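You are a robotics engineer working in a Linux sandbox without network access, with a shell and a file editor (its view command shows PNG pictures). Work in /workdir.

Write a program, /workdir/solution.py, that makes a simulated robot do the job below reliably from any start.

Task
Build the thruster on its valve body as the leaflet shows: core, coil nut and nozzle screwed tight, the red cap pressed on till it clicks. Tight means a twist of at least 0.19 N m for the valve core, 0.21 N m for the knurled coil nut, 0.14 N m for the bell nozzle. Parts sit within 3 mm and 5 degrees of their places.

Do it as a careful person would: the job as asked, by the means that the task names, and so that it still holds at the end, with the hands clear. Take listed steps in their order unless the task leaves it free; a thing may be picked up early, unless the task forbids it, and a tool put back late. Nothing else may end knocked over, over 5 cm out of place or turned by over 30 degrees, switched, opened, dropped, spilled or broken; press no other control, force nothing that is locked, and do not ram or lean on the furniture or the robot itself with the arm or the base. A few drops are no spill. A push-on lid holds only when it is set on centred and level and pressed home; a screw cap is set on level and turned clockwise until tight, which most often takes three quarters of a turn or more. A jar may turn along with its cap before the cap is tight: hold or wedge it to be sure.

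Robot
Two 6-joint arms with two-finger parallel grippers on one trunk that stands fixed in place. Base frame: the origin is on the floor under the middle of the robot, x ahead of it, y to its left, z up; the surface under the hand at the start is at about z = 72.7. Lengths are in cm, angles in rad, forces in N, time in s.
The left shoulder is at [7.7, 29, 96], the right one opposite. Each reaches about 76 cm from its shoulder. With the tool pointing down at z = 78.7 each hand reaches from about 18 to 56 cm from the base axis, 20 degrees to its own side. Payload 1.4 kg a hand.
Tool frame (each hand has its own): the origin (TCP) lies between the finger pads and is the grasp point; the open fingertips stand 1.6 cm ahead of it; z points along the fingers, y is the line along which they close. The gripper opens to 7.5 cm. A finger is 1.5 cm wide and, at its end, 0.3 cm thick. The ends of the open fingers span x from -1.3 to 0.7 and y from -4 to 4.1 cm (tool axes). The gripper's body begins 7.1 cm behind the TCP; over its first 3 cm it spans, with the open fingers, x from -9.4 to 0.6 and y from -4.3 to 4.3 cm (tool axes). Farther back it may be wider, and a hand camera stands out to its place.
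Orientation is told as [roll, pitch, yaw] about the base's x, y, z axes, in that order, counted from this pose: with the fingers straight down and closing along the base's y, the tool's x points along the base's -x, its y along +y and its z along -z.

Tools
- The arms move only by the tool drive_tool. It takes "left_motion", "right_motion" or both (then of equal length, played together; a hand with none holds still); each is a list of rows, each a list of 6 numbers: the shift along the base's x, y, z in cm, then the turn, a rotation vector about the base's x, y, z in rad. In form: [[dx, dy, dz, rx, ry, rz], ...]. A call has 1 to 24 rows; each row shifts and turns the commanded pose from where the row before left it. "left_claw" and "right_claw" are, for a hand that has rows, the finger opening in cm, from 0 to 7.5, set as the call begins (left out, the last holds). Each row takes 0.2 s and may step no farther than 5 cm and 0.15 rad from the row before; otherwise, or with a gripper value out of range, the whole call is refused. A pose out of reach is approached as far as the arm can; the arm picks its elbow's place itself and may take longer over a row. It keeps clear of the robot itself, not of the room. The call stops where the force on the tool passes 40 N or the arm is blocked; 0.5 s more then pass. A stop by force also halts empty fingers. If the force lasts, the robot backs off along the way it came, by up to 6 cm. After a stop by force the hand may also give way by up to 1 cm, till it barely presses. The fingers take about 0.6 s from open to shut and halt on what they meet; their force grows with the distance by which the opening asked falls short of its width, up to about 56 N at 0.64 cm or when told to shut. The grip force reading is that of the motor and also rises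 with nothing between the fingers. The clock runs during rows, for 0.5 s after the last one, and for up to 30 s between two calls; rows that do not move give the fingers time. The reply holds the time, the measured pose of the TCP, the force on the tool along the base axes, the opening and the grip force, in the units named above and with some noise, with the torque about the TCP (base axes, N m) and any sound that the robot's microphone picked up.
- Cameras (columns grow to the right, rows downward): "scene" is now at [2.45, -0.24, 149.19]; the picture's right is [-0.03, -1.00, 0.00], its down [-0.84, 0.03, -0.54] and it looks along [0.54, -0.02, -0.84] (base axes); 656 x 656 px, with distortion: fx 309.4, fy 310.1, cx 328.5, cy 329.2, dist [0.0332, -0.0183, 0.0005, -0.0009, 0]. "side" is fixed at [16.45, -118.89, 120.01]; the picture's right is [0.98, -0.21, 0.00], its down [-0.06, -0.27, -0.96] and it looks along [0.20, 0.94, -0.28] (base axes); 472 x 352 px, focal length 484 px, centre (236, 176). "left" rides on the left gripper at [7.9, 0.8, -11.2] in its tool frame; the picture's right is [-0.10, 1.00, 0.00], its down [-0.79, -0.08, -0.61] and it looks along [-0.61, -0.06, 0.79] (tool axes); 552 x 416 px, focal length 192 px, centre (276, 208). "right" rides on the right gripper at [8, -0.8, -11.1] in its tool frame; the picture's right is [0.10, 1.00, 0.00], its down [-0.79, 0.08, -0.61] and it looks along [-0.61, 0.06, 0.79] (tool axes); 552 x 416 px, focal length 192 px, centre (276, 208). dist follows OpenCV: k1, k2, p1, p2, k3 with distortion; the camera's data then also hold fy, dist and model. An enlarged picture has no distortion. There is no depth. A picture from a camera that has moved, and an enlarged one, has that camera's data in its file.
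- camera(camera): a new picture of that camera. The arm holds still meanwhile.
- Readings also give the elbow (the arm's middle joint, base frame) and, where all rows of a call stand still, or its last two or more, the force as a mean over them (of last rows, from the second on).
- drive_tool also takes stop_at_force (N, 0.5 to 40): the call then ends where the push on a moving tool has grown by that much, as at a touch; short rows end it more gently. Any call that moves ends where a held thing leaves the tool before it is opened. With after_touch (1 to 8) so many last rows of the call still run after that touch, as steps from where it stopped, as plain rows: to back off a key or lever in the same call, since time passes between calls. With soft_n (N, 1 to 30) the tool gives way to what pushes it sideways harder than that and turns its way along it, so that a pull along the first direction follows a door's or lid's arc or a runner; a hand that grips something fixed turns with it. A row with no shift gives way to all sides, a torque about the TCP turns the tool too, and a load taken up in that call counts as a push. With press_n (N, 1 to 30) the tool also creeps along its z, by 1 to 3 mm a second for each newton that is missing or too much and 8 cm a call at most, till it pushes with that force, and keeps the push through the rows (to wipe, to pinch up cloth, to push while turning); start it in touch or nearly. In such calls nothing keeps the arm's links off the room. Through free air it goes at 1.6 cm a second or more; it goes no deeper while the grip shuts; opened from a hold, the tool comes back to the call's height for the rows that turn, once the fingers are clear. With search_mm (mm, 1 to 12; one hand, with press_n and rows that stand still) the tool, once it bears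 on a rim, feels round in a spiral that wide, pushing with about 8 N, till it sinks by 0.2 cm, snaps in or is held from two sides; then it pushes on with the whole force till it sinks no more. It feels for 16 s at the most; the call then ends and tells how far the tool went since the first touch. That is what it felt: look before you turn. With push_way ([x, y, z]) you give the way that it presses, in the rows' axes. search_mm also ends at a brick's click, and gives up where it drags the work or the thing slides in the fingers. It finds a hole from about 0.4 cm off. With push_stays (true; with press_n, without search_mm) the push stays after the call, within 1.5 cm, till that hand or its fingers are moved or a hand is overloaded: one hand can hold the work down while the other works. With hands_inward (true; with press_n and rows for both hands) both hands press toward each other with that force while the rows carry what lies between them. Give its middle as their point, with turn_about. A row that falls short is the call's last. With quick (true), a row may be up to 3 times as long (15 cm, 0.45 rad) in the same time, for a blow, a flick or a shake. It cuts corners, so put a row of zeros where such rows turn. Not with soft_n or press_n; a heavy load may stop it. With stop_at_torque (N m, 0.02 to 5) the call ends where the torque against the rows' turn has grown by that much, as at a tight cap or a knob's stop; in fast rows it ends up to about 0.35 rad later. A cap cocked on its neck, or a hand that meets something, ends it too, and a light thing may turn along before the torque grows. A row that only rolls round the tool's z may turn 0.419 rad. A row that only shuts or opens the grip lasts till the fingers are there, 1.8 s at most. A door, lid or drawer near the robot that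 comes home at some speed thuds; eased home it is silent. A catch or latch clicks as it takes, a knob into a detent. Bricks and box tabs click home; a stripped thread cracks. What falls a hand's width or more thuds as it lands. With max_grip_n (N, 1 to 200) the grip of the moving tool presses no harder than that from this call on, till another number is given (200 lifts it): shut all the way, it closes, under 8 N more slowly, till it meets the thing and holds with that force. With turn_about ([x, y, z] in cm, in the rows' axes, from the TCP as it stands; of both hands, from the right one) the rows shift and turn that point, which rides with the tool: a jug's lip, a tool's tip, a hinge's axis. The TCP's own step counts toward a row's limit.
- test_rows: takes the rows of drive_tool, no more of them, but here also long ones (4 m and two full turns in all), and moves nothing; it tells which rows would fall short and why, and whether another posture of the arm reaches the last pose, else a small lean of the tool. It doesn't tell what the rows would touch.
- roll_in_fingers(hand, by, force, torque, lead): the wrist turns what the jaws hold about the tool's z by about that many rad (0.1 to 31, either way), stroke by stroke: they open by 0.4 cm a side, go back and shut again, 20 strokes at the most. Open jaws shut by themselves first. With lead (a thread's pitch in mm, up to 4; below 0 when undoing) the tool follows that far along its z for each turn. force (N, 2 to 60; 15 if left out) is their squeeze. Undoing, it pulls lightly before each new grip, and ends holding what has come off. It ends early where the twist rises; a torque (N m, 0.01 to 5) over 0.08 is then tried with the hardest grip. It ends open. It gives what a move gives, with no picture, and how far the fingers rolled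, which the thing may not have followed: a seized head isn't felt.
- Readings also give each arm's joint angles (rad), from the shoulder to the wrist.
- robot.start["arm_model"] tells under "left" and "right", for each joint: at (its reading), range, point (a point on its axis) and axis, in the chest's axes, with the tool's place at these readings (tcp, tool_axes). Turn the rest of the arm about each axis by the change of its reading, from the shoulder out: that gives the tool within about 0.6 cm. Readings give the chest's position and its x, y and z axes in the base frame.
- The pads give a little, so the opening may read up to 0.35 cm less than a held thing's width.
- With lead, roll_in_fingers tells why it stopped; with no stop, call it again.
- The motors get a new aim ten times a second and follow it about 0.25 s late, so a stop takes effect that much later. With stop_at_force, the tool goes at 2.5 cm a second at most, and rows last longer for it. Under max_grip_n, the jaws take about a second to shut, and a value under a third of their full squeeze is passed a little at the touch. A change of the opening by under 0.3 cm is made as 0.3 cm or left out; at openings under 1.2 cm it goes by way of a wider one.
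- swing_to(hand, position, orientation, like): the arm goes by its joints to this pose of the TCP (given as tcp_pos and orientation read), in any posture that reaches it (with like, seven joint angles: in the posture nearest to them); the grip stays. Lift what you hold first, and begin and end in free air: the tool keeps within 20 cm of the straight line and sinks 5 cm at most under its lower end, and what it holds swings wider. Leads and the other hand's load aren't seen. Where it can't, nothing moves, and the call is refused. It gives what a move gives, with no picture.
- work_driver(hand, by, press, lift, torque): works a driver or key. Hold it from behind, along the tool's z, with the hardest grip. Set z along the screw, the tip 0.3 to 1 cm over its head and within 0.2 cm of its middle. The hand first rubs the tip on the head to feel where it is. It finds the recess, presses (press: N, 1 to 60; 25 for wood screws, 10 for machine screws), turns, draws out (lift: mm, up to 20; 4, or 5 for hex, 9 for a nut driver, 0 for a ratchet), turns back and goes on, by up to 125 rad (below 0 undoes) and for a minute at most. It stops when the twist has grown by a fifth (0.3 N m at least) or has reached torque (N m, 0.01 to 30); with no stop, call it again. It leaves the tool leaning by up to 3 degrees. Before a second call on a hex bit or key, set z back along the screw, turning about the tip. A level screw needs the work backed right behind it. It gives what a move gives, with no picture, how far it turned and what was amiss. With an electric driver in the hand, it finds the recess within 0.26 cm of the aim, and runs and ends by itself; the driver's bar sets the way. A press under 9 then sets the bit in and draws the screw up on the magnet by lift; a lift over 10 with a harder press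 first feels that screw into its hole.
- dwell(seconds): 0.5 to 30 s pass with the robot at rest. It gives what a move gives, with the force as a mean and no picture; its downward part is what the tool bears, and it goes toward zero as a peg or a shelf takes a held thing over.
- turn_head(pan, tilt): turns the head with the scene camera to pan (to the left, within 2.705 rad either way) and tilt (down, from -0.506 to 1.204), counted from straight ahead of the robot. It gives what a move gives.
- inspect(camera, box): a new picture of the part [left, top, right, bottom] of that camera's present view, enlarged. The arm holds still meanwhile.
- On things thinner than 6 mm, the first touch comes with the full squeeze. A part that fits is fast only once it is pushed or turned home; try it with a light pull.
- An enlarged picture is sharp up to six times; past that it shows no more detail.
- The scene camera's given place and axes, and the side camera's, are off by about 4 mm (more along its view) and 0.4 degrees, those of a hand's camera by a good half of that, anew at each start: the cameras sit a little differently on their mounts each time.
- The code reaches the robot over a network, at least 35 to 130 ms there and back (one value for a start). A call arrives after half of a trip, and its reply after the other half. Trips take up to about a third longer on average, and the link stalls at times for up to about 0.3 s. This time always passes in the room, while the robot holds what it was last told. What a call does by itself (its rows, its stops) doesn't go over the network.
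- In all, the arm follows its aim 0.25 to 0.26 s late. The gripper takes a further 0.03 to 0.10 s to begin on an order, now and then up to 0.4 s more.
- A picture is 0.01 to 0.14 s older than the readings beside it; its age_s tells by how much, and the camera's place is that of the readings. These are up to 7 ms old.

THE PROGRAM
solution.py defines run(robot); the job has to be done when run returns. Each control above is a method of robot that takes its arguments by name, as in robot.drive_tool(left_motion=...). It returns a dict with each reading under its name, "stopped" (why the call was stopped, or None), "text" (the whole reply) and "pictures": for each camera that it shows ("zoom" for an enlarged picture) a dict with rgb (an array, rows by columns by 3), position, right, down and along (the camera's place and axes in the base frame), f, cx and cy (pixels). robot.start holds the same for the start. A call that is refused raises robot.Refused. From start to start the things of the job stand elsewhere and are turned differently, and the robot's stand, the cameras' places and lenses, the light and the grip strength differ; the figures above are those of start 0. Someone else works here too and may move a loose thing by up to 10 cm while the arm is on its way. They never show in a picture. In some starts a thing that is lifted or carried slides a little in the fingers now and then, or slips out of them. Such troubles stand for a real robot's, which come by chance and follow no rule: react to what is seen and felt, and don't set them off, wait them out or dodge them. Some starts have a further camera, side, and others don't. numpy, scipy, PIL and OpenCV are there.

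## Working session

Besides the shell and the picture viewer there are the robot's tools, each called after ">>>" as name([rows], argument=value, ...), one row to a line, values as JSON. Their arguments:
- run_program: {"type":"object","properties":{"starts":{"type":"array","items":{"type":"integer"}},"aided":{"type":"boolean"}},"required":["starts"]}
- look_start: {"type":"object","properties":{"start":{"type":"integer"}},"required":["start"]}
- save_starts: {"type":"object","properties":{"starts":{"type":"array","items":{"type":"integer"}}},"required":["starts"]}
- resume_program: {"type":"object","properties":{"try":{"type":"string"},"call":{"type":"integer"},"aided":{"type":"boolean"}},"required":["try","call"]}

Start 0 reads:
time_s: 0.0
left_tcp_pos: [30.93, 13.05, 100.3]
left_orientation: [-0.007, -0.016, -0.014]
left_ft_force: [-0.4, -0.2, -0.4]
left_torque: [-0.04, -0.01, -0.01]
left_finger_gap: 7.49
left_grasp_force: 0.1
left_joint angles: [0.525, 0.246, 0.0, 1.456, 1.422, 1.573, 0.511]
left_elbow: [13.28, 25.8, 121.61]
right_tcp_pos: [31.04, -12.0, 95.88]
right_orientation: [0.024, -0.007, 0.016]
right_ft_force: [0.6, 0.3, 0.3]
right_torque: [0.06, 0.02, 0.0]
right_finger_gap: 7.49
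right_grasp_force: 0.0
right_joint angles: [0.543, 0.267, 0.0, 1.606, 1.251, 1.553, 0.527]
right_elbow: [13.71, -25.4, 121.52]
chest position: [0.0, 0.0, 96.0]
chest axes: [[1.0, -0.0004, 0.0], [0.0004, 1.0, 0.0], [0.0, 0.0, 1.0]]
head pan, tilt: [-0.033, 0.997]
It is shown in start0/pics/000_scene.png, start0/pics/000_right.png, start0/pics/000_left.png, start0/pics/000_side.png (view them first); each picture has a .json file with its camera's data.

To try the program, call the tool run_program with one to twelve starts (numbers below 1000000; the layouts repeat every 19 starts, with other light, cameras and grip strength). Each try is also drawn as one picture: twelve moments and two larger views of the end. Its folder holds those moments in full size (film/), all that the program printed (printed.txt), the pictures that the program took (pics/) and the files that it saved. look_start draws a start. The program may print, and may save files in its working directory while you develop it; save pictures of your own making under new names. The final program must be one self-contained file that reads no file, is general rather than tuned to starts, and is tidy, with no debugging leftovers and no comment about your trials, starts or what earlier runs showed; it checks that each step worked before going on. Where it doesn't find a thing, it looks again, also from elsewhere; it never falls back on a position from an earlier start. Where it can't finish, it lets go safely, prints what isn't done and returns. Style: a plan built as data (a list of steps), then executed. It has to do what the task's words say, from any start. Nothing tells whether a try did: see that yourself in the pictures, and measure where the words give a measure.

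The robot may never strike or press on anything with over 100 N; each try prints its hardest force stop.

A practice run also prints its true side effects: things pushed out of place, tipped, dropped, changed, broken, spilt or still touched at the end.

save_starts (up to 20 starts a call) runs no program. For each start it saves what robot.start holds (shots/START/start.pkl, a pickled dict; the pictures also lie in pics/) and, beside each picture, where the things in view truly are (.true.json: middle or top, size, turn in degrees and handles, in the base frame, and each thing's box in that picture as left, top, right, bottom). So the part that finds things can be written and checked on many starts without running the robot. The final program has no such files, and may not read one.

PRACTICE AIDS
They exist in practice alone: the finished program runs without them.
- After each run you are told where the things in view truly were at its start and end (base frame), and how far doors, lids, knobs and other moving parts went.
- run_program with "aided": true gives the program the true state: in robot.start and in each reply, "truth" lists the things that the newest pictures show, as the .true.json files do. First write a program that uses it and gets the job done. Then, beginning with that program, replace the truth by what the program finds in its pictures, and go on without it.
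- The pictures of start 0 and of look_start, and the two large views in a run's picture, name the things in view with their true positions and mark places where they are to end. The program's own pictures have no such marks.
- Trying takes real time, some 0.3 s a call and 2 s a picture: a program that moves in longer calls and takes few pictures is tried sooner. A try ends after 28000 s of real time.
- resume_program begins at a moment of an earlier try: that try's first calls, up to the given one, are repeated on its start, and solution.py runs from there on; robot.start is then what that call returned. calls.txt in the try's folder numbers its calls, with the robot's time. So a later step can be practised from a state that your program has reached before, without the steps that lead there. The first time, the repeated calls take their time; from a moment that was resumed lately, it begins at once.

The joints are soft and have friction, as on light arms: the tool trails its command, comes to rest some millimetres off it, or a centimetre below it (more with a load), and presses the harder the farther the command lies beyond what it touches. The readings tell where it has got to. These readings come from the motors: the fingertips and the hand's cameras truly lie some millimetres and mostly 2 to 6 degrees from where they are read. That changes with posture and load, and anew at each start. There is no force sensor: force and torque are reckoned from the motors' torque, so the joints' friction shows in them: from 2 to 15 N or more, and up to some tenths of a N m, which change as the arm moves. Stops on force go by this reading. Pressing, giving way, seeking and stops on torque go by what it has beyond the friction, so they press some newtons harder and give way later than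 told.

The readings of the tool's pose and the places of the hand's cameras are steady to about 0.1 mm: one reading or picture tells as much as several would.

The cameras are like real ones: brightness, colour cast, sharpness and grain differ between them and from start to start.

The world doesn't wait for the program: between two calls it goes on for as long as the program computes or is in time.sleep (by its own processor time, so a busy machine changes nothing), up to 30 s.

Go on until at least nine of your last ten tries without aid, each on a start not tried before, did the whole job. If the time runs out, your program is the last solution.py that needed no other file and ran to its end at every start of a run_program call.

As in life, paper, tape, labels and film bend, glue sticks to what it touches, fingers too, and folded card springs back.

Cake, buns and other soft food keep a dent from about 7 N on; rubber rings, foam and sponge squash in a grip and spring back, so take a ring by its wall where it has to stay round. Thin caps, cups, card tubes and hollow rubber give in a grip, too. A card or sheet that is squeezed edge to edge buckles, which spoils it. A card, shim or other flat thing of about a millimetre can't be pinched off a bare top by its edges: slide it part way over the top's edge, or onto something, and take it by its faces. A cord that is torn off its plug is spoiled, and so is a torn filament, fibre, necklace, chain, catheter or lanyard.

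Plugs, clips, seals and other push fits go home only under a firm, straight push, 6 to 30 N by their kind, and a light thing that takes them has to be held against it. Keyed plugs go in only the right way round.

```bash
cd /workdir; ls -laR . | head -50; for f in start0/pics/*.json; do echo $f; cat $f; echo; done; nproc; free -g; python3 -V
```

```text
.:
total 16
drwxr-xr-x  4 agent agent 4096 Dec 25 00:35 .
drwxr-xr-x 22 root  root  4096 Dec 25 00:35 ..
drwxr-xr-x  2 agent agent 4096 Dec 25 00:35 pics
drwxr-xr-x  3 agent agent 4096 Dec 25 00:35 start0

./pics:
total 8
drwxr-xr-x 2 agent agent 4096 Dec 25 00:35 .
drwxr-xr-x 4 agent agent 4096 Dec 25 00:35 ..

./start0:
total 12
drwxr-xr-x 3 agent agent 4096 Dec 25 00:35 .
drwxr-xr-x 4 agent agent 4096 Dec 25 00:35 ..
drwxr-xr-x 2 agent agent 4096 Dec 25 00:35 pics

./start0/pics:
total 1484
drwxr-xr-x 2 agent agent   4096 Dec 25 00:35 .
drwxr-xr-x 3 agent agent   4096 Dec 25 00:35 ..
-rw-r--r-- 1 agent agent    198 Jan  1  1970 000_left.json
-rw-r--r-- 1 agent agent 369571 Jan  1  1970 000_left.png
-rw-r--r-- 1 agent agent    196 Jan  1  1970 000_right.json
-rw-r--r-- 1 agent agent 302477 Jan  1  1970 000_right.png
-rw-r--r-- 1 agent agent    275 Jan  1  1970 000_scene.json
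-rw-r--r-- 1 agent agent 576586 Jan  1  1970 000_scene.png
-rw-r--r-- 1 agent agent    197 Jan  1  1970 000_side.json
-rw-r--r-- 1 agent agent 238126 Jan  1  1970 000_side.png
start0/pics/000_left.json
{"position": [22.93, 13.97, 111.46], "right": [0.1131, 0.9936, -0.0059], "down": [0.7761, -0.0846, 0.6248], "along": [0.6204, -0.0753, -0.7806], "f": 192.2, "cx": 276.0, "cy": 208.0, "age_s": 0.022}
start0/pics/000_right.json
{"position": [23.04, -13.16, 107.01], "right": [-0.1118, 0.9935, 0.0234], "down": [0.7821, 0.0734, 0.6189], "along": [0.6131, 0.0874, -0.7852], "f": 192.2, "cx": 276.0, "cy": 208.0, "age_s": 0.04}
start0/pics/000_scene.json
{"position": [2.45, -0.24, 149.19], "right": [-0.0341, -0.9994, 0.0], "down": [-0.8394, 0.0286, -0.5428], "along": [0.5425, -0.0185, -0.8398], "f": 309.4, "cx": 328.5, "cy": 329.2, "fy": 310.1, "dist": [0.0332, -0.0183, 0.0005, -0.0009, 0], "model": "radial", "age_s": 0.043}
start0/pics/000_side.json
{"position": [16.45, -118.89, 120.01], "right": [0.9776, -0.2106, 0.0], "down": [-0.0592, -0.2747, -0.9597], "along": [0.2021, 0.9382, -0.281], "f": 483.6, "cx": 236.0, "cy": 176.0, "age_s": 0.125}
2
               total        used        free      shared  buff/cache   available
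Mem:               3           0           3           0           0           3
Swap:              0           0           0
Python 3.13.15
```

View /workdir/start0/pics/000_scene.png

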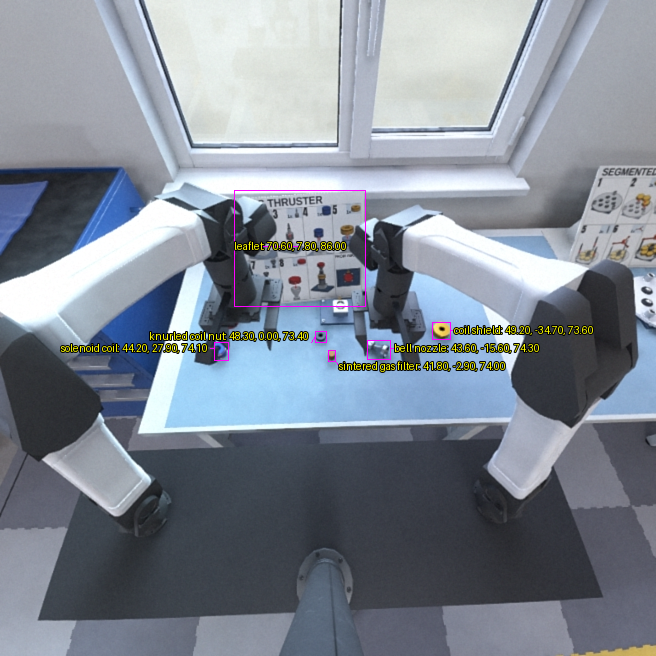

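View /workdir/start0/pics/000_right.png

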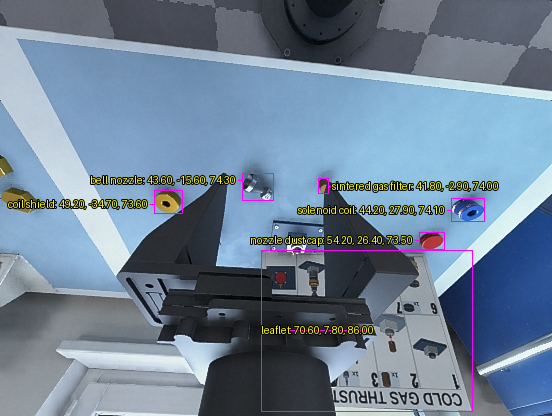

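View /workdir/start0/pics/000_left.png

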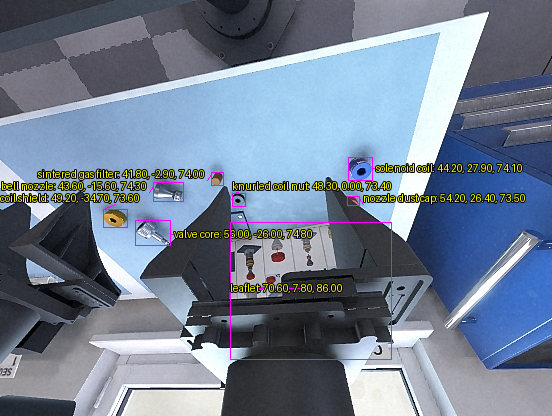

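View /workdir/start0/pics/000_side.png

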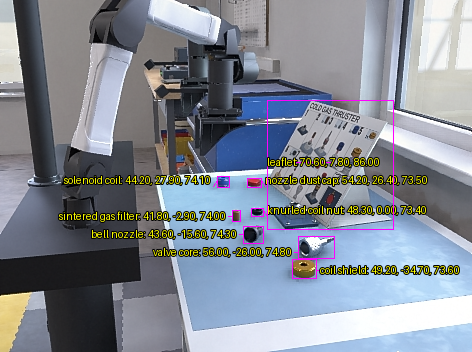

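>>> save_starts(starts=[0,1,2,3,4,5,6,7,8,9,10,11,12,13,14,15,16,17,18])

```text
shots/0: start.pkl, pics/000_scene.true.json, pics/000_right.true.json, pics/000_left.true.json, pics/000_side.true.json
shots/1: start.pkl, pics/000_scene.true.json, pics/000_right.true.json, pics/000_left.true.json, pics/000_side.true.json
shots/2: start.pkl, pics/000_scene.true.json, pics/000_right.true.json, pics/000_left.true.json, pics/000_side.true.json
shots/3: start.pkl, pics/000_scene.true.json, pics/000_right.true.json, pics/000_left.true.json, pics/000_side.true.json
shots/4: start.pkl, pics/000_scene.true.json, pics/000_right.true.json, pics/000_left.true.json, pics/000_side.true.json
shots/5: start.pkl, pics/000_scene.true.json, pics/000_right.true.json, pics/000_left.true.json, pics/000_side.true.json
shots/6: start.pkl, pics/000_scene.true.json, pics/000_right.true.json, pics/000_left.true.json, pics/000_side.true.json
shots/7: start.pkl, pics/000_scene.true.json, pics/000_right.true.json, pics/000_left.true.json, pics/000_side.true.json
shots/8: start.pkl, pics/000_scene.true.json, pics/000_right.true.json, pics/000_left.true.json, pics/000_side.true.json
shots/9: start.pkl, pics/000_scene.true.json, pics/000_right.true.json, pics/000_left.true.json, pics/000_side.true.json
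shots/10: start.pkl, pics/000_scene.true.json, pics/000_right.true.json, pics/000_left.true.json, pics/000_side.true.json
shots/11: start.pkl, pics/000_scene.true.json, pics/000_right.true.json, pics/000_left.true.json, pics/000_side.true.json
shots/12: start.pkl, pics/000_scene.true.json, pics/000_right.true.json, pics/000_left.true.json, pics/000_side.true.json
shots/13: start.pkl, pics/000_scene.true.json, pics/000_right.true.json, pics/000_left.true.json, pics/000_side.true.json
shots/14: start.pkl, pics/000_scene.true.json, pics/000_right.true.json, pics/000_left.true.json, pics/000_side.true.json
shots/15: start.pkl, pics/000_scene.true.json, pics/000_right.true.json, pics/000_left.true.json, pics/000_side.true.json
shots/16: start.pkl, pics/000_scene.true.json, pics/000_right.true.json, pics/000_left.true.json, pics/000_side.true.json
shots/17: start.pkl, pics/000_scene.true.json, pics/000_right.true.json, pics/000_left.true.json, pics/000_side.true.json
shots/18: start.pkl, pics/000_scene.true.json, pics/000_right.true.json, pics/000_left.true.json, pics/000_side.true.json
```

```bash
cd /workdir; ls shots/0 shots/0/pics; cat shots/0/pics/000_scene.true.json; echo; cat shots/0/pics/000_left.true.json; python3 -c "
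import pickle
s=pickle.load(open('shots/0/start.pkl','rb'))
for k,v in s.items():
    if k=='pictures':
        for c,p in v.items(): print(c,{a:(b if a!='rgb' else b.shape) for a,b in p.items()})
    else: print(k,':',v)
"; pip list 2>/dev/null
```

```text
shots/0:
pics
start.pkl

shots/0/pics:
000_left.json
000_left.png
000_left.true.json
000_right.json
000_right.png
000_right.true.json
000_scene.json
000_scene.png
000_scene.true.json
000_side.json
000_side.png
000_side.true.json
{"time_s": 0.0, "things": [{"name": "sintered gas filter", "centre": [41.8, -2.9, 74.0], "size": [2.0, 2.0, 2.6], "yaw": -90.0, "tilt": 0, "foot_top_z": [72.7, 75.3], "box": [328, 350, 335, 361]}, {"name": "solenoid coil", "centre": [44.2, 27.9, 74.1], "size": [4.0, 4.0, 2.8], "yaw": -119.0, "tilt": 0, "foot_top_z": [72.7, 75.5], "box": [214, 342, 228, 360]}, {"name": "coil shield", "centre": [49.2, -34.7, 73.6], "size": [4.8, 4.8, 1.9], "yaw": 83.0, "tilt": 0, "foot_top_z": [72.7, 74.6], "box": [432, 322, 450, 339]}, {"name": "valve core", "centre": [56.0, -26.0, 74.8], "size": [4.2, 4.2, 9.1], "yaw": 23.0, "tilt": 90, "foot_top_z": [72.7, 76.9]}, {"name": "knurled coil nut", "centre": [48.3, 0.0, 73.4], "size": [3.0, 3.0, 1.4], "yaw": 86.0, "tilt": 0, "foot_top_z": [72.7, 74.1], "box": [315, 331, 326, 342]}, {"name": "bell nozzle", "centre": [43.6, -15.6, 74.3], "size": [3.8, 3.8, 5.5], "yaw": 139.0, "tilt": 80, "foot_top_z": [71.3, 77.2], "box": [367, 340, 390, 359]}, {"name": "nozzle dust cap", "centre": [54.2, 26.4, 73.5], "size": [4.6, 4.6, 1.6], "yaw": 47.0, "tilt": 0, "foot_top_z": [72.7, 74.3]}, {"name": "leaflet", "centre": [70.6, 7.8, 86.0], "size": [42.0, 19.3, 26.5], "yaw": -85.0, "tilt": 0, "foot_top_z": [72.7, 99.2], "box": [234, 190, 365, 306]}]}
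{"time_s": 0.0, "things": [{"name": "sintered gas filter", "centre": [41.8, -2.9, 74.0], "size": [2.0, 2.0, 2.6], "yaw": -90.0, "tilt": 0, "foot_top_z": [72.7, 75.3], "box": [211, 172, 223, 185]}, {"name": "solenoid coil", "centre": [44.2, 27.9, 74.1], "size": [4.0, 4.0, 2.8], "yaw": -119.0, "tilt": 0, "foot_top_z": [72.7, 75.5], "box": [348, 157, 372, 180]}, {"name": "coil shield", "centre": [49.2, -34.7, 73.6], "size": [4.8, 4.8, 1.9], "yaw": 83.0, "tilt": 0, "foot_top_z": [72.7, 74.6], "box": [103, 209, 127, 227]}, {"name": "valve core", "centre": [56.0, -26.0, 74.8], "size": [4.2, 4.2, 9.1], "yaw": 23.0, "tilt": 90, "foot_top_z": [72.7, 76.9], "box": [135, 220, 170, 245]}, {"name": "knurled coil nut", "centre": [48.3, 0.0, 73.4], "size": [3.0, 3.0, 1.4], "yaw": 86.0, "tilt": 0, "foot_top_z": [72.7, 74.1], "box": [232, 193, 245, 206]}, {"name": "bell nozzle", "centre": [43.6, -15.6, 74.3], "size": [3.8, 3.8, 5.5], "yaw": 139.0, "tilt": 80, "foot_top_z": [71.3, 77.2], "box": [153, 182, 183, 201]}, {"name": "nozzle dust cap", "centre": [54.2, 26.4, 73.5], "size": [4.6, 4.6, 1.6], "yaw": 47.0, "tilt": 0, "foot_top_z": [72.7, 74.3], "box": [347, 196, 359, 205]}, {"name": "leaflet", "centre": [70.6, 7.8, 86.0], "size": [42.0, 19.3, 26.5], "yaw": -85.0, "tilt": 0, "foot_top_z": [72.7, 99.2], "box": [230, 222, 391, 359]}]}stopped : None
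text : time_s: 0.0
left_tcp_pos: [30.93, 13.05, 100.3]
left_orientation: [-0.007, -0.016, -0.014]
left_ft_force: [-0.4, -0.2, -0.4]
left_torque: [-0.04, -0.01, -0.01]
left_finger_gap: 7.49
left_grasp_force: 0.1
left_joint angles: [0.525, 0.246, 0.0, 1.456, 1.422, 1.573, 0.511]
left_elbow: [13.28, 25.8, 121.61]
right_tcp_pos: [31.04, -12.0, 95.88]
right_orientation: [0.024, -0.007, 0.016]
right_ft_force: [0.6, 0.3, 0.3]
right_torque: [0.06, 0.02, 0.0]
right_finger_gap: 7.49
right_grasp_force: 0.0
right_joint angles: [0.543, 0.267, 0.0, 1.606, 1.251, 1.553, 0.527]
right_elbow: [13.71, -25.4, 121.52]
chest position: [0.0, 0.0, 96.0]
chest axes: [[1.0, -0.0004, 0.0], [0.0004, 1.0, 0.0], [0.0, 0.0, 1.0]]
head pan, tilt: [-0.033, 0.997]
time_s : 0.0
left_tcp_pos : [30.93, 13.05, 100.3]
left_orientation : [-0.007, -0.016, -0.014]
left_ft_force : [-0.4, -0.2, -0.4]
left_torque : [-0.04, -0.01, -0.01]
left_finger_gap : 7.49
left_grasp_force : 0.1
left_joint angles : [0.525, 0.246, 0.0, 1.456, 1.422, 1.573, 0.511]
left_elbow : [13.28, 25.8, 121.61]
right_tcp_pos : [31.04, -12.0, 95.88]
right_orientation : [0.024, -0.007, 0.016]
right_ft_force : [0.6, 0.3, 0.3]
right_torque : [0.06, 0.02, 0.0]
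right_finger_gap : 7.49
right_grasp_force : 0.0
right_joint angles : [0.543, 0.267, 0.0, 1.606, 1.251, 1.553, 0.527]
right_elbow : [13.71, -25.4, 121.52]
chest position : [0.0, 0.0, 96.0]
chest axes : [[1.0, -0.0004, 0.0], [0.0004, 1.0, 0.0], [0.0, 0.0, 1.0]]
head pan, tilt : [-0.033, 0.997]
scene {'position': array([  2.45,  -0.24, 149.19]), 'right': array([-0.0341, -0.9994,  0.    ]), 'down': array([-0.8394,  0.0286, -0.5428]), 'along': array([ 0.5425, -0.0185, -0.8398]), 'f': 309.4, 'cx': 328.5, 'cy': 329.2, 'fy': 310.1, 'dist': array([ 0.0332, -0.0183,  0.0005, -0.0009,  0.    ]), 'model': 'radial', 'age_s': 0.043, 'rgb': (656, 656, 3)}
right {'position': array([ 23.04, -13.16, 107.01]), 'right': array([-0.1118,  0.9935,  0.0234]), 'down': array([0.7821, 0.0734, 0.6189]), 'along': array([ 0.6131,  0.0874, -0.7852]), 'f': 192.2, 'cx': 276.0, 'cy': 208.0, 'age_s': 0.04, 'rgb': (416, 552, 3)}
left {'position': array([ 22.93,  13.97, 111.46]), 'right': array([ 0.1131,  0.9936, -0.0059]), 'down': array([ 0.7761, -0.0846,  0.6248]), 'along': array([ 0.6204, -0.0753, -0.7806]), 'f': 192.2, 'cx': 276.0, 'cy': 208.0, 'age_s': 0.022, 'rgb': (416, 552, 3)}
side {'position': array([  16.45, -118.89,  120.01]), 'right': array([ 0.9776, -0.2106,  0.    ]), 'down': array([-0.0592, -0.2747, -0.9597]), 'along': array([ 0.2021,  0.9382, -0.281 ]), 'f': 483.6, 'cx': 236.0, 'cy': 176.0, 'age_s': 0.125, 'rgb': (352, 472, 3)}
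arm_model : {'left': {'at': [0.52587, 0.24557, 0.0, 1.4556, 1.42332, 1.57219, 0.51138], 'range': [[-2.58309, 3.01942], [-1.53589, 2.05949], [0.0, 0.0], [0.03491, 3.05433], [-1.53589, 1.53589], [0.03491, 3.10669], [-2.05949, 2.05949]], 'point': [[6.0, 30.0, -4.09], [7.73, 28.99, 0.0], [7.73, 28.99, 0.0], [13.28, 25.77, 25.61], [34.96, 13.19, 28.37], [38.49, 11.14, 21.04], [35.13, 13.1, 17.45]], 'axis': [[0.0, 0.0, -1.0], [0.502, 0.8649, 0.0], [0.0, 0.0, 0.0], [0.502, 0.8649, 0.0], [0.502, 0.8649, 0.0], [0.8648, -0.5019, 0.0172], [-0.0156, 0.0074, 0.9999]], 'slides': [False, False, False, False, False, False, False], 'tcp': [30.93, 13.07, 4.28], 'tool_axes': [[-0.9998, 0.0144, -0.0157], [0.0145, 0.9999, -0.0072], [0.0156, -0.0074, -0.9999]]}, 'right': {'at': [0.54245, 0.26651, 0.0, 1.60535, 1.2521, 1.55317, 0.52691], 'range': [[-2.58309, 3.01942], [-1.53589, 2.05949], [0.0, 0.0], [0.03491, 3.05433], [-1.53589, 1.53589], [0.03491, 3.10669], [-2.05949, 2.05949]], 'point': [[6.0, -30.0, -4.09], [7.71, -28.97, 0.0], [7.71, -28.97, 0.0], [13.67, -25.38, 25.47], [35.23, -12.38, 23.93], [38.73, -10.27, 16.6], [35.37, -12.23, 13.01]], 'axis': [[0.0, 0.0, 1.0], [-0.5162, 0.8565, 0.0], [0.0, 0.0, 0.0], [-0.5162, 0.8565, 0.0], [-0.5162, 0.8565, 0.0], [-0.8563, -0.5161, -0.0177], [0.0061, 0.0242, -0.9997]], 'slides': [False, False, False, False, False, False, False], 'tcp': [31.05, -11.98, -0.12], 'tool_axes': [[-0.9999, -0.0155, -0.0065], [-0.0157, 0.9996, 0.0241], [0.0061, 0.0242, -0.9997]]}}
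```

```bash
cd /workdir; python3 -c "
import json,pickle
for i in range(19):
    s=pickle.load(open(f'shots/{i}/start.pkl','rb'))
    print(i, s['left_tcp_pos'], s['right_tcp_pos'], s['head pan, tilt'], s['chest position'], list(s['pictures'].keys()), s['pictures']['scene']['position'], s['pictures']['scene']['f'],s['pictures']['left']['f'])
    t=json.load(open(f'shots/{i}/pics/000_scene.true.json'))
    for x in t['things']:
        print('    ',x['name'],x['centre'],x['size'],x['yaw'],x['tilt'],x['foot_top_z'], {k:v for k,v in x.items() if k not in ('name','centre','size','yaw','tilt','foot_top_z','box')})
"; python3 -c "
import numpy,scipy,cv2,PIL; print(numpy.__version__,scipy.__version__,cv2.__version__,PIL.__version__)
import matplotlib"
```

```text
0 [30.93, 13.05, 100.3] [31.04, -12.0, 95.88] [-0.033, 0.997] [0.0, 0.0, 96.0] ['scene', 'right', 'left', 'side'] [  2.45  -0.24 149.19] 309.4 192.2
     sintered gas filter [41.8, -2.9, 74.0] [2.0, 2.0, 2.6] -90.0 0 [72.7, 75.3] {}
     solenoid coil [44.2, 27.9, 74.1] [4.0, 4.0, 2.8] -119.0 0 [72.7, 75.5] {}
     coil shield [49.2, -34.7, 73.6] [4.8, 4.8, 1.9] 83.0 0 [72.7, 74.6] {}
     valve core [56.0, -26.0, 74.8] [4.2, 4.2, 9.1] 23.0 90 [72.7, 76.9] {}
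     knurled coil nut [48.3, 0.0, 73.4] [3.0, 3.0, 1.4] 86.0 0 [72.7, 74.1] {}
     bell nozzle [43.6, -15.6, 74.3] [3.8, 3.8, 5.5] 139.0 80 [71.3, 77.2] {}
     nozzle dust cap [54.2, 26.4, 73.5] [4.6, 4.6, 1.6] 47.0 0 [72.7, 74.3] {}
     leaflet [70.6, 7.8, 86.0] [42.0, 19.3, 26.5] -85.0 0 [72.7, 99.2] {}
1 [29.5, 41.4, 97.67] [30.73, -24.75, 95.79] [0.07, 1.201] [-0.02, 0.02, 96.01] ['scene', 'right', 'left', 'side'] [  1.03   0.4  147.9 ] 333.9 192.2
     sintered gas filter [29.2, -4.6, 74.0] [2.0, 2.0, 2.6] 83.0 0 [72.7, 75.3] {}
     solenoid coil [54.0, 12.5, 74.1] [4.0, 4.0, 2.8] 57.0 0 [72.7, 75.5] {}
     coil shield [57.9, -22.1, 73.6] [4.8, 4.8, 1.9] 166.0 0 [72.7, 74.6] {}
     valve core [41.1, -17.0, 74.8] [4.2, 4.2, 9.1] 112.0 90 [72.7, 76.9] {}
     knurled coil nut [50.2, -31.3, 73.4] [3.0, 3.0, 1.4] -69.0 0 [72.7, 74.1] {}
     bell nozzle [52.6, 31.4, 74.3] [3.8, 3.8, 5.5] 123.0 80 [71.3, 77.2] {}
     nozzle dust cap [42.7, 11.3, 73.5] [4.6, 4.6, 1.6] -147.0 0 [72.7, 74.3] {}
2 [24.87, 47.99, 100.14] [30.81, -12.77, 100.73] [0.031, 1.164] [-0.0, -0.0, 96.0] ['scene', 'right', 'left', 'side'] [  1.31   0.18 148.12] 290.1 192.2
     sintered gas filter [41.2, -9.3, 74.0] [2.0, 2.0, 2.6] 153.0 0 [72.7, 75.3] {}
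     solenoid coil [36.7, 30.4, 74.1] [4.0, 4.0, 2.8] 166.0 0 [72.7, 75.5] {}
     coil shield [34.0, -15.0, 73.6] [4.8, 4.8, 1.9] 53.0 0 [72.7, 74.6] {}
     valve core [25.6, -29.0, 74.8] [4.2, 4.2, 9.1] -158.0 90 [72.7, 76.9] {}
     knurled coil nut [28.5, 3.5, 73.4] [3.0, 3.0, 1.4] 171.0 0 [72.7, 74.1] {}
     bell nozzle [30.3, 9.7, 74.3] [3.8, 3.8, 5.5] 51.0 80 [71.3, 77.2] {}
     nozzle dust cap [52.9, 33.5, 73.5] [4.6, 4.6, 1.6] 151.0 0 [72.7, 74.3] {}
3 [21.62, 50.49, 95.65] [29.25, -41.34, 97.7] [-0.024, 0.953] [-0.0, 0.0, 96.01] ['scene', 'right', 'left', 'side'] [  2.72  -0.18 149.51] 332.7 192.2
     sintered gas filter [56.0, 38.9, 74.0] [2.0, 2.0, 2.6] 116.0 0 [72.7, 75.3] {}
     solenoid coil [42.7, 29.6, 74.1] [4.0, 4.0, 2.8] -87.0 0 [72.7, 75.5] {}
     coil shield [52.2, -15.5, 73.6] [4.8, 4.8, 1.9] -148.0 0 [72.7, 74.6] {}
     valve core [31.9, -25.5, 74.8] [4.2, 4.2, 9.1] -91.0 90 [72.7, 76.9] {}
     knurled coil nut [47.0, 3.4, 73.4] [3.0, 3.0, 1.4] 123.0 0 [72.7, 74.1] {}
     bell nozzle [51.5, -4.7, 74.3] [3.8, 3.8, 5.5] 95.0 80 [71.3, 77.2] {}
     nozzle dust cap [52.8, 26.0, 73.5] [4.6, 4.6, 1.6] 124.0 0 [72.7, 74.3] {}
     mirror segment [44.0, -52.0, 73.5] [5.0, 5.8, 1.6] -96.0 0 [72.7, 74.3] {}
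     mirror segment [44.0, -61.0, 73.5] [5.0, 5.8, 1.6] -70.0 0 [72.7, 74.3] {}
     mirror segment [52.5, -52.0, 73.5] [5.0, 5.8, 1.6] -76.0 0 [72.7, 74.3] {}
     mirror segment [52.5, -61.0, 73.5] [5.0, 5.8, 1.6] -87.0 0 [72.7, 74.3] {}
4 [25.9, 46.7, 95.63] [31.85, -8.93, 95.96] [0.106, 1.054] [0.02, 0.0, 96.01] ['scene', 'right', 'left', 'side'] [  2.04   0.72 148.8 ] 315.0 192.2
     sintered gas filter [46.9, 14.4, 74.0] [2.0, 2.0, 2.6] -141.0 0 [72.7, 75.3] {}
     solenoid coil [53.8, 21.5, 74.1] [4.0, 4.0, 2.8] -162.0 0 [72.7, 75.5] {}
     coil shield [44.7, -19.9, 73.6] [4.8, 4.8, 1.9] 133.0 0 [72.7, 74.6] {}
     valve core [39.8, 3.1, 74.8] [4.2, 4.2, 9.1] 69.0 90 [72.7, 76.9] {}
     knurled coil nut [58.0, -28.3, 73.4] [3.0, 3.0, 1.4] -170.0 0 [72.7, 74.1] {}
     bell nozzle [52.4, 46.6, 74.3] [3.8, 3.8, 5.5] -141.0 80 [71.3, 77.2] {}
     nozzle dust cap [54.1, 31.4, 73.5] [4.6, 4.6, 1.6] 48.0 0 [72.7, 74.3] {}
5 [32.26, 23.48, 95.81] [28.35, -42.65, 95.64] [0.175, 0.956] [0.0, 0.01, 96.0] ['scene', 'right', 'left', 'side'] [  2.59   1.27 149.48] 321.0 192.2
     sintered gas filter [25.1, 12.6, 74.0] [2.0, 2.0, 2.6] -83.0 0 [72.7, 75.3] {}
     solenoid coil [54.4, 24.8, 74.1] [4.0, 4.0, 2.8] 119.0 0 [72.7, 75.5] {}
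     coil shield [54.2, -30.0, 73.6] [4.8, 4.8, 1.9] 93.0 0 [72.7, 74.6] {}
     valve core [40.9, -18.4, 74.8] [4.2, 4.2, 9.1] 116.0 90 [72.7, 76.9] {}
     knurled coil nut [30.2, 0.1, 73.4] [3.0, 3.0, 1.4] -103.0 0 [72.7, 74.1] {}
     bell nozzle [48.3, -7.2, 74.3] [3.8, 3.8, 5.5] 123.0 80 [71.3, 77.2] {}
     nozzle dust cap [42.9, 45.5, 73.5] [4.6, 4.6, 1.6] 14.0 0 [72.7, 74.3] {}
     mirror segment [39.0, -57.0, 73.5] [5.0, 5.8, 1.6] -96.0 0 [72.7, 74.3] {}
     mirror segment [47.5, -57.0, 73.5] [5.0, 5.8, 1.6] -76.0 0 [72.7, 74.3] {}
     mirror segment [39.0, -66.0, 73.5] [5.0, 5.8, 1.6] -70.0 0 [72.7, 74.3] {}
     mirror segment [47.5, -66.0, 73.5] [5.0, 5.8, 1.6] -87.0 0 [72.7, 74.3] {}
     leaflet [71.5, 12.9, 86.0] [42.0, 19.3, 26.5] -89.0 0 [72.7, 99.2] {}
6 [25.4, 47.3, 95.64] [26.15, -7.65, 98.83] [-0.066, 1.138] [-0.01, -0.0, 95.99] ['scene', 'right', 'left', 'side'] [  1.48  -0.41 148.26] 284.7 192.2
     sintered gas filter [31.6, 24.3, 74.0] [2.0, 2.0, 2.6] -96.0 0 [72.7, 75.3] {}
     solenoid coil [47.3, 5.9, 74.1] [4.0, 4.0, 2.8] 91.0 0 [72.7, 75.5] {}
     coil shield [31.5, -14.1, 73.6] [4.8, 4.8, 1.9] 53.0 0 [72.7, 74.6] {}
     valve core [23.4, -24.6, 74.8] [4.2, 4.2, 9.1] 164.0 90 [72.7, 76.9] {}
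     knurled coil nut [43.0, -15.5, 73.4] [3.0, 3.0, 1.4] -129.0 0 [72.7, 74.1] {}
     bell nozzle [24.4, 10.8, 74.3] [3.8, 3.8, 5.5] 178.0 80 [71.3, 77.2] {}
     nozzle dust cap [42.2, 23.0, 73.5] [4.6, 4.6, 1.6] 97.0 0 [72.7, 74.3] {}
7 [35.99, 25.5, 95.88] [31.89, -10.24, 95.9] [0.284, 1.058] [0.01, -0.0, 96.0] ['scene', 'right', 'left', 'side'] [  1.79   1.86 148.77] 281.4 192.2
     sintered gas filter [39.5, 24.7, 74.0] [2.0, 2.0, 2.6] -126.0 0 [72.7, 75.3] {}
     solenoid coil [29.1, 38.8, 74.1] [4.0, 4.0, 2.8] 141.0 0 [72.7, 75.5] {}
     coil shield [40.3, -6.0, 73.6] [4.8, 4.8, 1.9] -38.0 0 [72.7, 74.6] {}
     valve core [34.1, 12.1, 74.8] [4.2, 4.2, 9.1] -31.0 90 [72.7, 76.9] {}
     knurled coil nut [61.9, -13.1, 73.4] [3.0, 3.0, 1.4] 171.0 0 [72.7, 74.1] {}
     bell nozzle [47.4, -5.5, 74.3] [3.8, 3.8, 5.5] 156.0 81 [71.3, 77.3] {}
     nozzle dust cap [46.9, 16.5, 73.5] [4.6, 4.6, 1.6] -30.0 0 [72.7, 74.3] {}
     leaflet [69.2, 20.2, 86.0] [42.0, 19.3, 26.5] -92.0 0 [72.7, 99.2] {}
8 [30.72, 13.8, 99.47] [34.74, -18.47, 95.84] [0.161, 0.984] [0.01, 0.0, 95.99] ['scene', 'right', 'left', 'side'] [  2.44   1.14 149.28] 307.4 192.2
     sintered gas filter [43.5, 21.0, 74.0] [2.0, 2.0, 2.6] -60.0 0 [72.7, 75.3] {}
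     solenoid coil [42.4, 51.5, 74.1] [4.0, 4.0, 2.8] -19.0 0 [72.7, 75.5] {}
     coil shield [45.4, -13.8, 73.6] [4.8, 4.8, 1.9] 121.0 0 [72.7, 74.6] {}
     valve core [49.1, -0.2, 74.8] [4.2, 4.2, 9.1] 77.0 90 [72.7, 76.9] {}
     knurled coil nut [38.2, -30.6, 73.4] [3.0, 3.0, 1.4] -72.0 0 [72.7, 74.1] {}
     bell nozzle [41.7, 29.8, 74.3] [3.8, 3.8, 5.5] 43.0 80 [71.3, 77.2] {}
     nozzle dust cap [41.1, 11.9, 73.5] [4.6, 4.6, 1.6] -99.0 0 [72.7, 74.3] {}
     mirror segment [39.0, -52.0, 73.5] [5.0, 5.8, 1.6] -96.0 0 [72.7, 74.3] {}
     mirror segment [47.5, -52.0, 73.5] [5.0, 5.8, 1.6] -76.0 0 [72.7, 74.3] {}
     leaflet [67.4, 33.7, 86.0] [42.0, 19.3, 26.5] -76.0 0 [72.7, 99.2] {}
9 [23.36, 49.49, 98.77] [31.77, -10.96, 95.82] [0.145, 1.031] [0.0, 0.0, 95.99] ['scene', 'right', 'left', 'side'] [  2.16   1.   148.95] 291.7 192.2
     sintered gas filter [61.9, 28.5, 74.0] [2.0, 2.0, 2.6] -3.0 0 [72.7, 75.3] {}
     solenoid coil [30.8, 42.5, 74.1] [4.0, 4.0, 2.8] 67.0 0 [72.7, 75.5] {}
     coil shield [46.1, 0.1, 73.6] [4.8, 4.8, 1.9] -116.0 0 [72.7, 74.6] {}
     valve core [58.6, -15.6, 74.8] [4.2, 4.2, 9.1] 161.0 90 [72.7, 76.9] {}
     knurled coil nut [46.2, -16.2, 73.4] [3.0, 3.0, 1.4] -105.0 0 [72.7, 74.1] {}
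     bell nozzle [34.7, 33.0, 74.3] [3.8, 3.8, 5.5] 78.0 80 [71.3, 77.2] {}
     nozzle dust cap [52.3, 22.7, 73.5] [4.6, 4.6, 1.6] -173.0 0 [72.7, 74.3] {}
10 [27.99, 57.26, 95.81] [32.23, -8.84, 95.9] [0.18, 0.958] [-0.0, 0.0, 96.01] ['scene', 'right', 'left', 'side'] [  2.57   1.3  149.47] 282.4 192.2
     sintered gas filter [38.0, 3.9, 74.0] [2.0, 2.0, 2.6] 154.0 0 [72.7, 75.3] {}
     solenoid coil [36.8, 36.2, 74.1] [4.0, 4.0, 2.8] -178.0 0 [72.7, 75.5] {}
     coil shield [25.9, -3.9, 73.6] [4.8, 4.8, 1.9] 89.0 0 [72.7, 74.6] {}
     valve core [42.4, 14.5, 74.8] [4.2, 4.2, 9.1] -156.0 90 [72.7, 76.9] {}
     knurled coil nut [53.7, -1.8, 73.4] [3.0, 3.0, 1.4] 13.0 0 [72.7, 74.1] {}
     bell nozzle [51.5, 25.1, 74.3] [3.8, 3.8, 5.5] 48.0 80 [71.3, 77.2] {}
     nozzle dust cap [44.2, 33.3, 73.5] [4.6, 4.6, 1.6] 92.0 0 [72.7, 74.3] {}
11 [30.87, 12.4, 95.89] [34.81, -18.92, 95.8] [0.084, 1.049] [0.01, 0.01, 96.01] ['scene', 'right', 'left', 'side'] [  2.09   0.56 148.84] 328.7 192.2
     sintered gas filter [54.0, -8.1, 74.0] [2.0, 2.0, 2.6] 78.0 0 [72.7, 75.3] {}
     solenoid coil [39.7, 18.9, 74.1] [4.0, 4.0, 2.8] -36.0 0 [72.7, 75.5] {}
     coil shield [50.0, -35.2, 73.6] [4.8, 4.8, 1.9] -91.0 0 [72.7, 74.6] {}
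     valve core [43.1, -15.1, 74.8] [4.2, 4.2, 9.1] 177.0 90 [72.7, 76.9] {}
     knurled coil nut [43.2, 9.1, 73.4] [3.0, 3.0, 1.4] -16.0 0 [72.7, 74.1] {}
     bell nozzle [41.6, 40.7, 74.3] [3.8, 3.8, 5.5] 78.0 80 [71.3, 77.2] {}
     nozzle dust cap [50.8, 19.6, 73.5] [4.6, 4.6, 1.6] -4.0 0 [72.7, 74.3] {}
     leaflet [71.5, 12.8, 86.0] [42.0, 19.3, 26.5] -95.0 0 [72.7, 99.2] {}
     mirror segment [39.0, -57.0, 73.5] [5.0, 5.8, 1.6] -96.0 0 [72.7, 74.3] {}
12 [26.97, 45.17, 95.47] [34.32, -19.87, 95.84] [0.244, 1.052] [0.0, 0.0, 95.99] ['scene', 'right', 'left', 'side'] [  1.9    1.61 148.82] 316.3 192.2
     sintered gas filter [43.4, -13.8, 74.0] [2.0, 2.0, 2.6] -35.0 0 [72.7, 75.3] {}
     solenoid coil [53.5, 40.3, 74.1] [4.0, 4.0, 2.8] -49.0 0 [72.7, 75.5] {}
     coil shield [45.0, -2.6, 73.6] [4.8, 4.8, 1.9] 51.0 0 [72.7, 74.6] {}
     valve core [55.6, -7.3, 74.8] [4.2, 4.2, 9.1] 171.0 90 [72.7, 76.9] {}
     knurled coil nut [51.8, -29.8, 73.4] [3.0, 3.0, 1.4] -34.0 0 [72.7, 74.1] {}
     bell nozzle [37.9, 48.1, 74.3] [3.8, 3.8, 5.5] 126.0 80 [71.3, 77.2] {}
     nozzle dust cap [34.5, 24.9, 73.5] [4.6, 4.6, 1.6] 135.0 0 [72.7, 74.3] {}
     mirror segment [44.0, -52.0, 73.5] [5.0, 5.8, 1.6] -96.0 0 [72.7, 74.3] {}
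     mirror segment [52.5, -52.0, 73.5] [5.0, 5.8, 1.6] -76.0 0 [72.7, 74.3] {}
13 [34.17, 19.46, 95.85] [26.24, -45.57, 95.58] [0.159, 1.058] [0.02, 0.01, 95.99] ['scene', 'right', 'left', 'side'] [  1.98   1.06 148.78] 293.3 192.2
     sintered gas filter [52.1, -11.6, 74.0] [2.0, 2.0, 2.6] 147.0 0 [72.7, 75.3] {}
     solenoid coil [46.2, 15.2, 74.1] [4.0, 4.0, 2.8] 133.0 0 [72.7, 75.5] {}
     coil shield [34.5, 8.4, 73.6] [4.8, 4.8, 1.9] -98.0 0 [72.7, 74.6] {}
     valve core [64.5, -13.8, 74.8] [4.2, 4.2, 9.1] 36.0 90 [72.7, 76.9] {}
     knurled coil nut [45.4, -18.3, 73.4] [3.0, 3.0, 1.4] 69.0 0 [72.7, 74.1] {}
     bell nozzle [40.2, -2.1, 74.3] [3.8, 3.8, 5.5] 148.0 80 [71.3, 77.2] {}
     nozzle dust cap [45.4, 25.5, 73.5] [4.6, 4.6, 1.6] 62.0 0 [72.7, 74.3] {}
     mirror segment [39.0, -62.0, 73.5] [5.0, 5.8, 1.6] -96.0 0 [72.7, 74.3] {}
     mirror segment [47.5, -62.0, 73.5] [5.0, 5.8, 1.6] -76.0 0 [72.7, 74.3] {}
     mirror segment [39.0, -71.0, 73.5] [5.0, 5.8, 1.6] -70.0 0 [72.7, 74.3] {}
     leaflet [69.9, 13.9, 86.0] [42.0, 19.3, 26.5] -95.0 0 [72.7, 99.2] {}
     mirror segment [47.5, -71.0, 73.5] [5.0, 5.8, 1.6] -87.0 0 [72.7, 74.3] {}
14 [35.3, 18.41, 95.9] [30.33, -13.88, 95.86] [0.016, 1.122] [-0.01, -0.01, 95.98] ['scene', 'right', 'left', 'side'] [1.6100e+00 1.0000e-01 1.4836e+02] 288.2 192.2
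     sintered gas filter [52.5, -7.5, 74.0] [2.0, 2.0, 2.6] -120.0 0 [72.7, 75.3] {}
     solenoid coil [40.5, 15.5, 74.1] [4.0, 4.0, 2.8] -128.0 0 [72.7, 75.5] {}
     coil shield [38.5, -27.0, 73.6] [4.8, 4.8, 1.9] -155.0 0 [72.7, 74.6] {}
     valve core [33.0, 3.8, 74.8] [4.2, 4.2, 9.1] 99.0 90 [72.7, 76.9] {}
     knurled coil nut [23.5, 13.2, 73.4] [3.0, 3.0, 1.4] 87.0 0 [72.7, 74.1] {}
     bell nozzle [40.5, -10.0, 74.3] [3.8, 3.8, 5.5] -119.0 80 [71.3, 77.2] {}
     nozzle dust cap [35.1, 25.2, 73.5] [4.6, 4.6, 1.6] 174.0 0 [72.7, 74.3] {}
     leaflet [61.9, 19.6, 86.0] [42.0, 19.3, 26.5] -83.0 0 [72.7, 99.2] {}
15 [21.18, 61.4, 95.76] [26.93, 1.47, 95.99] [0.283, 0.901] [-0.02, 0.0, 95.99] ['scene', 'right', 'left', 'side'] [  2.73   2.12 149.91] 282.4 192.2
     sintered gas filter [48.1, 40.5, 74.0] [2.0, 2.0, 2.6] 130.0 0 [72.7, 75.3] {}
     solenoid coil [56.5, 27.6, 74.1] [4.0, 4.0, 2.8] -108.0 0 [72.7, 75.5] {}
     coil shield [45.2, -3.7, 73.6] [4.8, 4.8, 1.9] -88.0 0 [72.7, 74.6] {}
     valve core [41.5, 10.6, 74.3] [4.2, 4.2, 9.1] 24.0 106 [70.4, 78.2] {}
     knurled coil nut [50.6, 18.8, 73.4] [3.0, 3.0, 1.4] 138.0 0 [72.7, 74.1] {}
     bell nozzle [32.7, -0.7, 74.3] [3.8, 3.8, 5.5] 77.0 80 [71.3, 77.2] {}
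     nozzle dust cap [52.6, 47.9, 73.5] [4.6, 4.6, 1.6] -83.0 0 [72.7, 74.3] {}
16 [30.02, 39.08, 95.65] [34.36, -30.82, 98.44] [-0.283, 1.115] [0.01, -0.02, 96.0] ['scene', 'right', 'left', 'side'] [  1.41  -1.75 148.4 ] 285.0 192.2
     sintered gas filter [35.3, 10.0, 74.0] [2.0, 2.0, 2.6] -151.0 0 [72.7, 75.3] {}
     solenoid coil [40.6, 4.1, 74.1] [4.0, 4.0, 2.8] -22.0 0 [72.7, 75.5] {}
     coil shield [48.2, -29.9, 73.6] [4.8, 4.8, 1.9] -114.0 0 [72.7, 74.6] {}
     valve core [28.8, -7.2, 74.8] [4.2, 4.2, 9.1] -104.0 90 [72.7, 76.9] {}
     knurled coil nut [38.8, -31.2, 73.4] [3.0, 3.0, 1.4] -90.0 0 [72.7, 74.1] {}
     bell nozzle [52.7, 14.9, 74.3] [3.8, 3.8, 5.5] 114.0 80 [71.3, 77.2] {}
     nozzle dust cap [45.9, -15.8, 73.5] [4.6, 4.6, 1.6] 93.0 0 [72.7, 74.3] {}
     mirror segment [39.0, -67.0, 73.5] [5.0, 5.8, 1.6] -96.0 0 [72.7, 74.3] {}
17 [30.34, 14.56, 95.83] [27.62, -43.78, 99.49] [0.026, 1.201] [0.0, -0.0, 96.0] ['scene', 'right', 'left', 'side'] [  1.03   0.15 147.9 ] 332.9 192.2
     sintered gas filter [40.9, 11.0, 74.0] [2.0, 2.0, 2.6] 72.0 0 [72.7, 75.3] {}
     solenoid coil [48.1, 38.1, 74.1] [4.0, 4.0, 2.8] -49.0 0 [72.7, 75.5] {}
     coil shield [46.2, -20.5, 73.6] [4.8, 4.8, 1.9] 63.0 0 [72.7, 74.6] {}
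     valve core [59.9, -28.5, 74.8] [4.2, 4.2, 9.1] 178.0 90 [72.7, 76.9] {}
     knurled coil nut [39.5, 5.6, 73.4] [3.0, 3.0, 1.4] 78.0 0 [72.7, 74.1] {}
     bell nozzle [30.4, 8.1, 74.3] [3.8, 3.8, 5.5] -153.0 80 [71.3, 77.2] {}
     nozzle dust cap [39.9, 25.1, 73.5] [4.6, 4.6, 1.6] -165.0 0 [72.7, 74.3] {}
     mirror segment [39.0, -57.0, 73.5] [5.0, 5.8, 1.6] -96.0 0 [72.7, 74.3] {}
     mirror segment [47.5, -57.0, 73.5] [5.0, 5.8, 1.6] -76.0 0 [72.7, 74.3] {}
     mirror segment [39.0, -66.0, 73.5] [5.0, 5.8, 1.6] -70.0 0 [72.7, 74.3] {}
     mirror segment [47.5, -66.0, 73.5] [5.0, 5.8, 1.6] -87.0 0 [72.7, 74.3] {}
18 [32.33, 7.68, 95.43] [35.58, -17.1, 95.89] [-0.058, 1.089] [-0.01, -0.02, 96.01] ['scene', 'right', 'left', 'side'] [  1.83  -0.38 148.57] 337.9 192.2
     sintered gas filter [48.0, -11.7, 74.0] [2.0, 2.0, 2.6] 57.0 0 [72.7, 75.3] {}
     solenoid coil [40.8, 11.5, 74.1] [4.0, 4.0, 2.8] 151.0 0 [72.7, 75.5] {}
     coil shield [26.4, -20.9, 73.6] [4.8, 4.8, 1.9] -37.0 0 [72.7, 74.6] {}
     valve core [36.8, 3.8, 74.8] [4.2, 4.2, 9.1] 170.0 90 [72.7, 76.9] {}
     knurled coil nut [37.7, -8.5, 73.4] [3.0, 3.0, 1.4] 43.0 0 [72.7, 74.1] {}
     bell nozzle [50.9, 14.8, 74.3] [3.8, 3.8, 5.5] 88.0 80 [71.3, 77.2] {}
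     nozzle dust cap [35.6, 25.5, 73.5] [4.6, 4.6, 1.6] -168.0 0 [72.7, 74.3] {}
     leaflet [71.2, 14.7, 86.0] [42.0, 19.3, 26.5] -95.0 0 [72.7, 99.2] {}
2.3.5 1.16.1 4.12.0 12.3.0Traceback (most recent call last):
  File "<string>", line 3, in <module>
    import matplotlib
ModuleNotFoundError: No module named 'matplotlib'
```

```bash
cd /workdir; cat > solution.py <<'EOF'
import numpy as np
def run(robot):
    s = robot.start
    print(s.get('truth'))
    L=np.array(s['left_tcp_pos']);R=np.array(s['right_tcp_pos'])
    dl=(np.array([22,50,100])-L)/12; dr=(np.array([22,-50,100])-R)/12
    r=robot.drive_tool(left_motion=[list(dl)+[0,0,0]]*12,right_motion=[list(dr)+[0,0,0]]*12)
    print(r['text'])
    print(r['pictures'].keys())
    r=robot.camera(camera='scene')
    print(r['text'])
    for box in ([230,185,370,310],[230,185,305,250],[295,185,370,250],[230,245,305,310],[295,245,370,310],[300,280,400,380],[360,280,460,380],[190,280,290,380]):
        r=robot.inspect(camera='scene',box=box)
        p=r['pictures']['zoom']
        print(box,p['rgb'].shape,{k:v for k,v in p.items() if k!='rgb'})
    print(r['text'])
    for box in ([200,170,360,290],[260,90,400,240]):
        r=robot.inspect(camera='side',box=box)
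EOF
```

```text
(no output)
```

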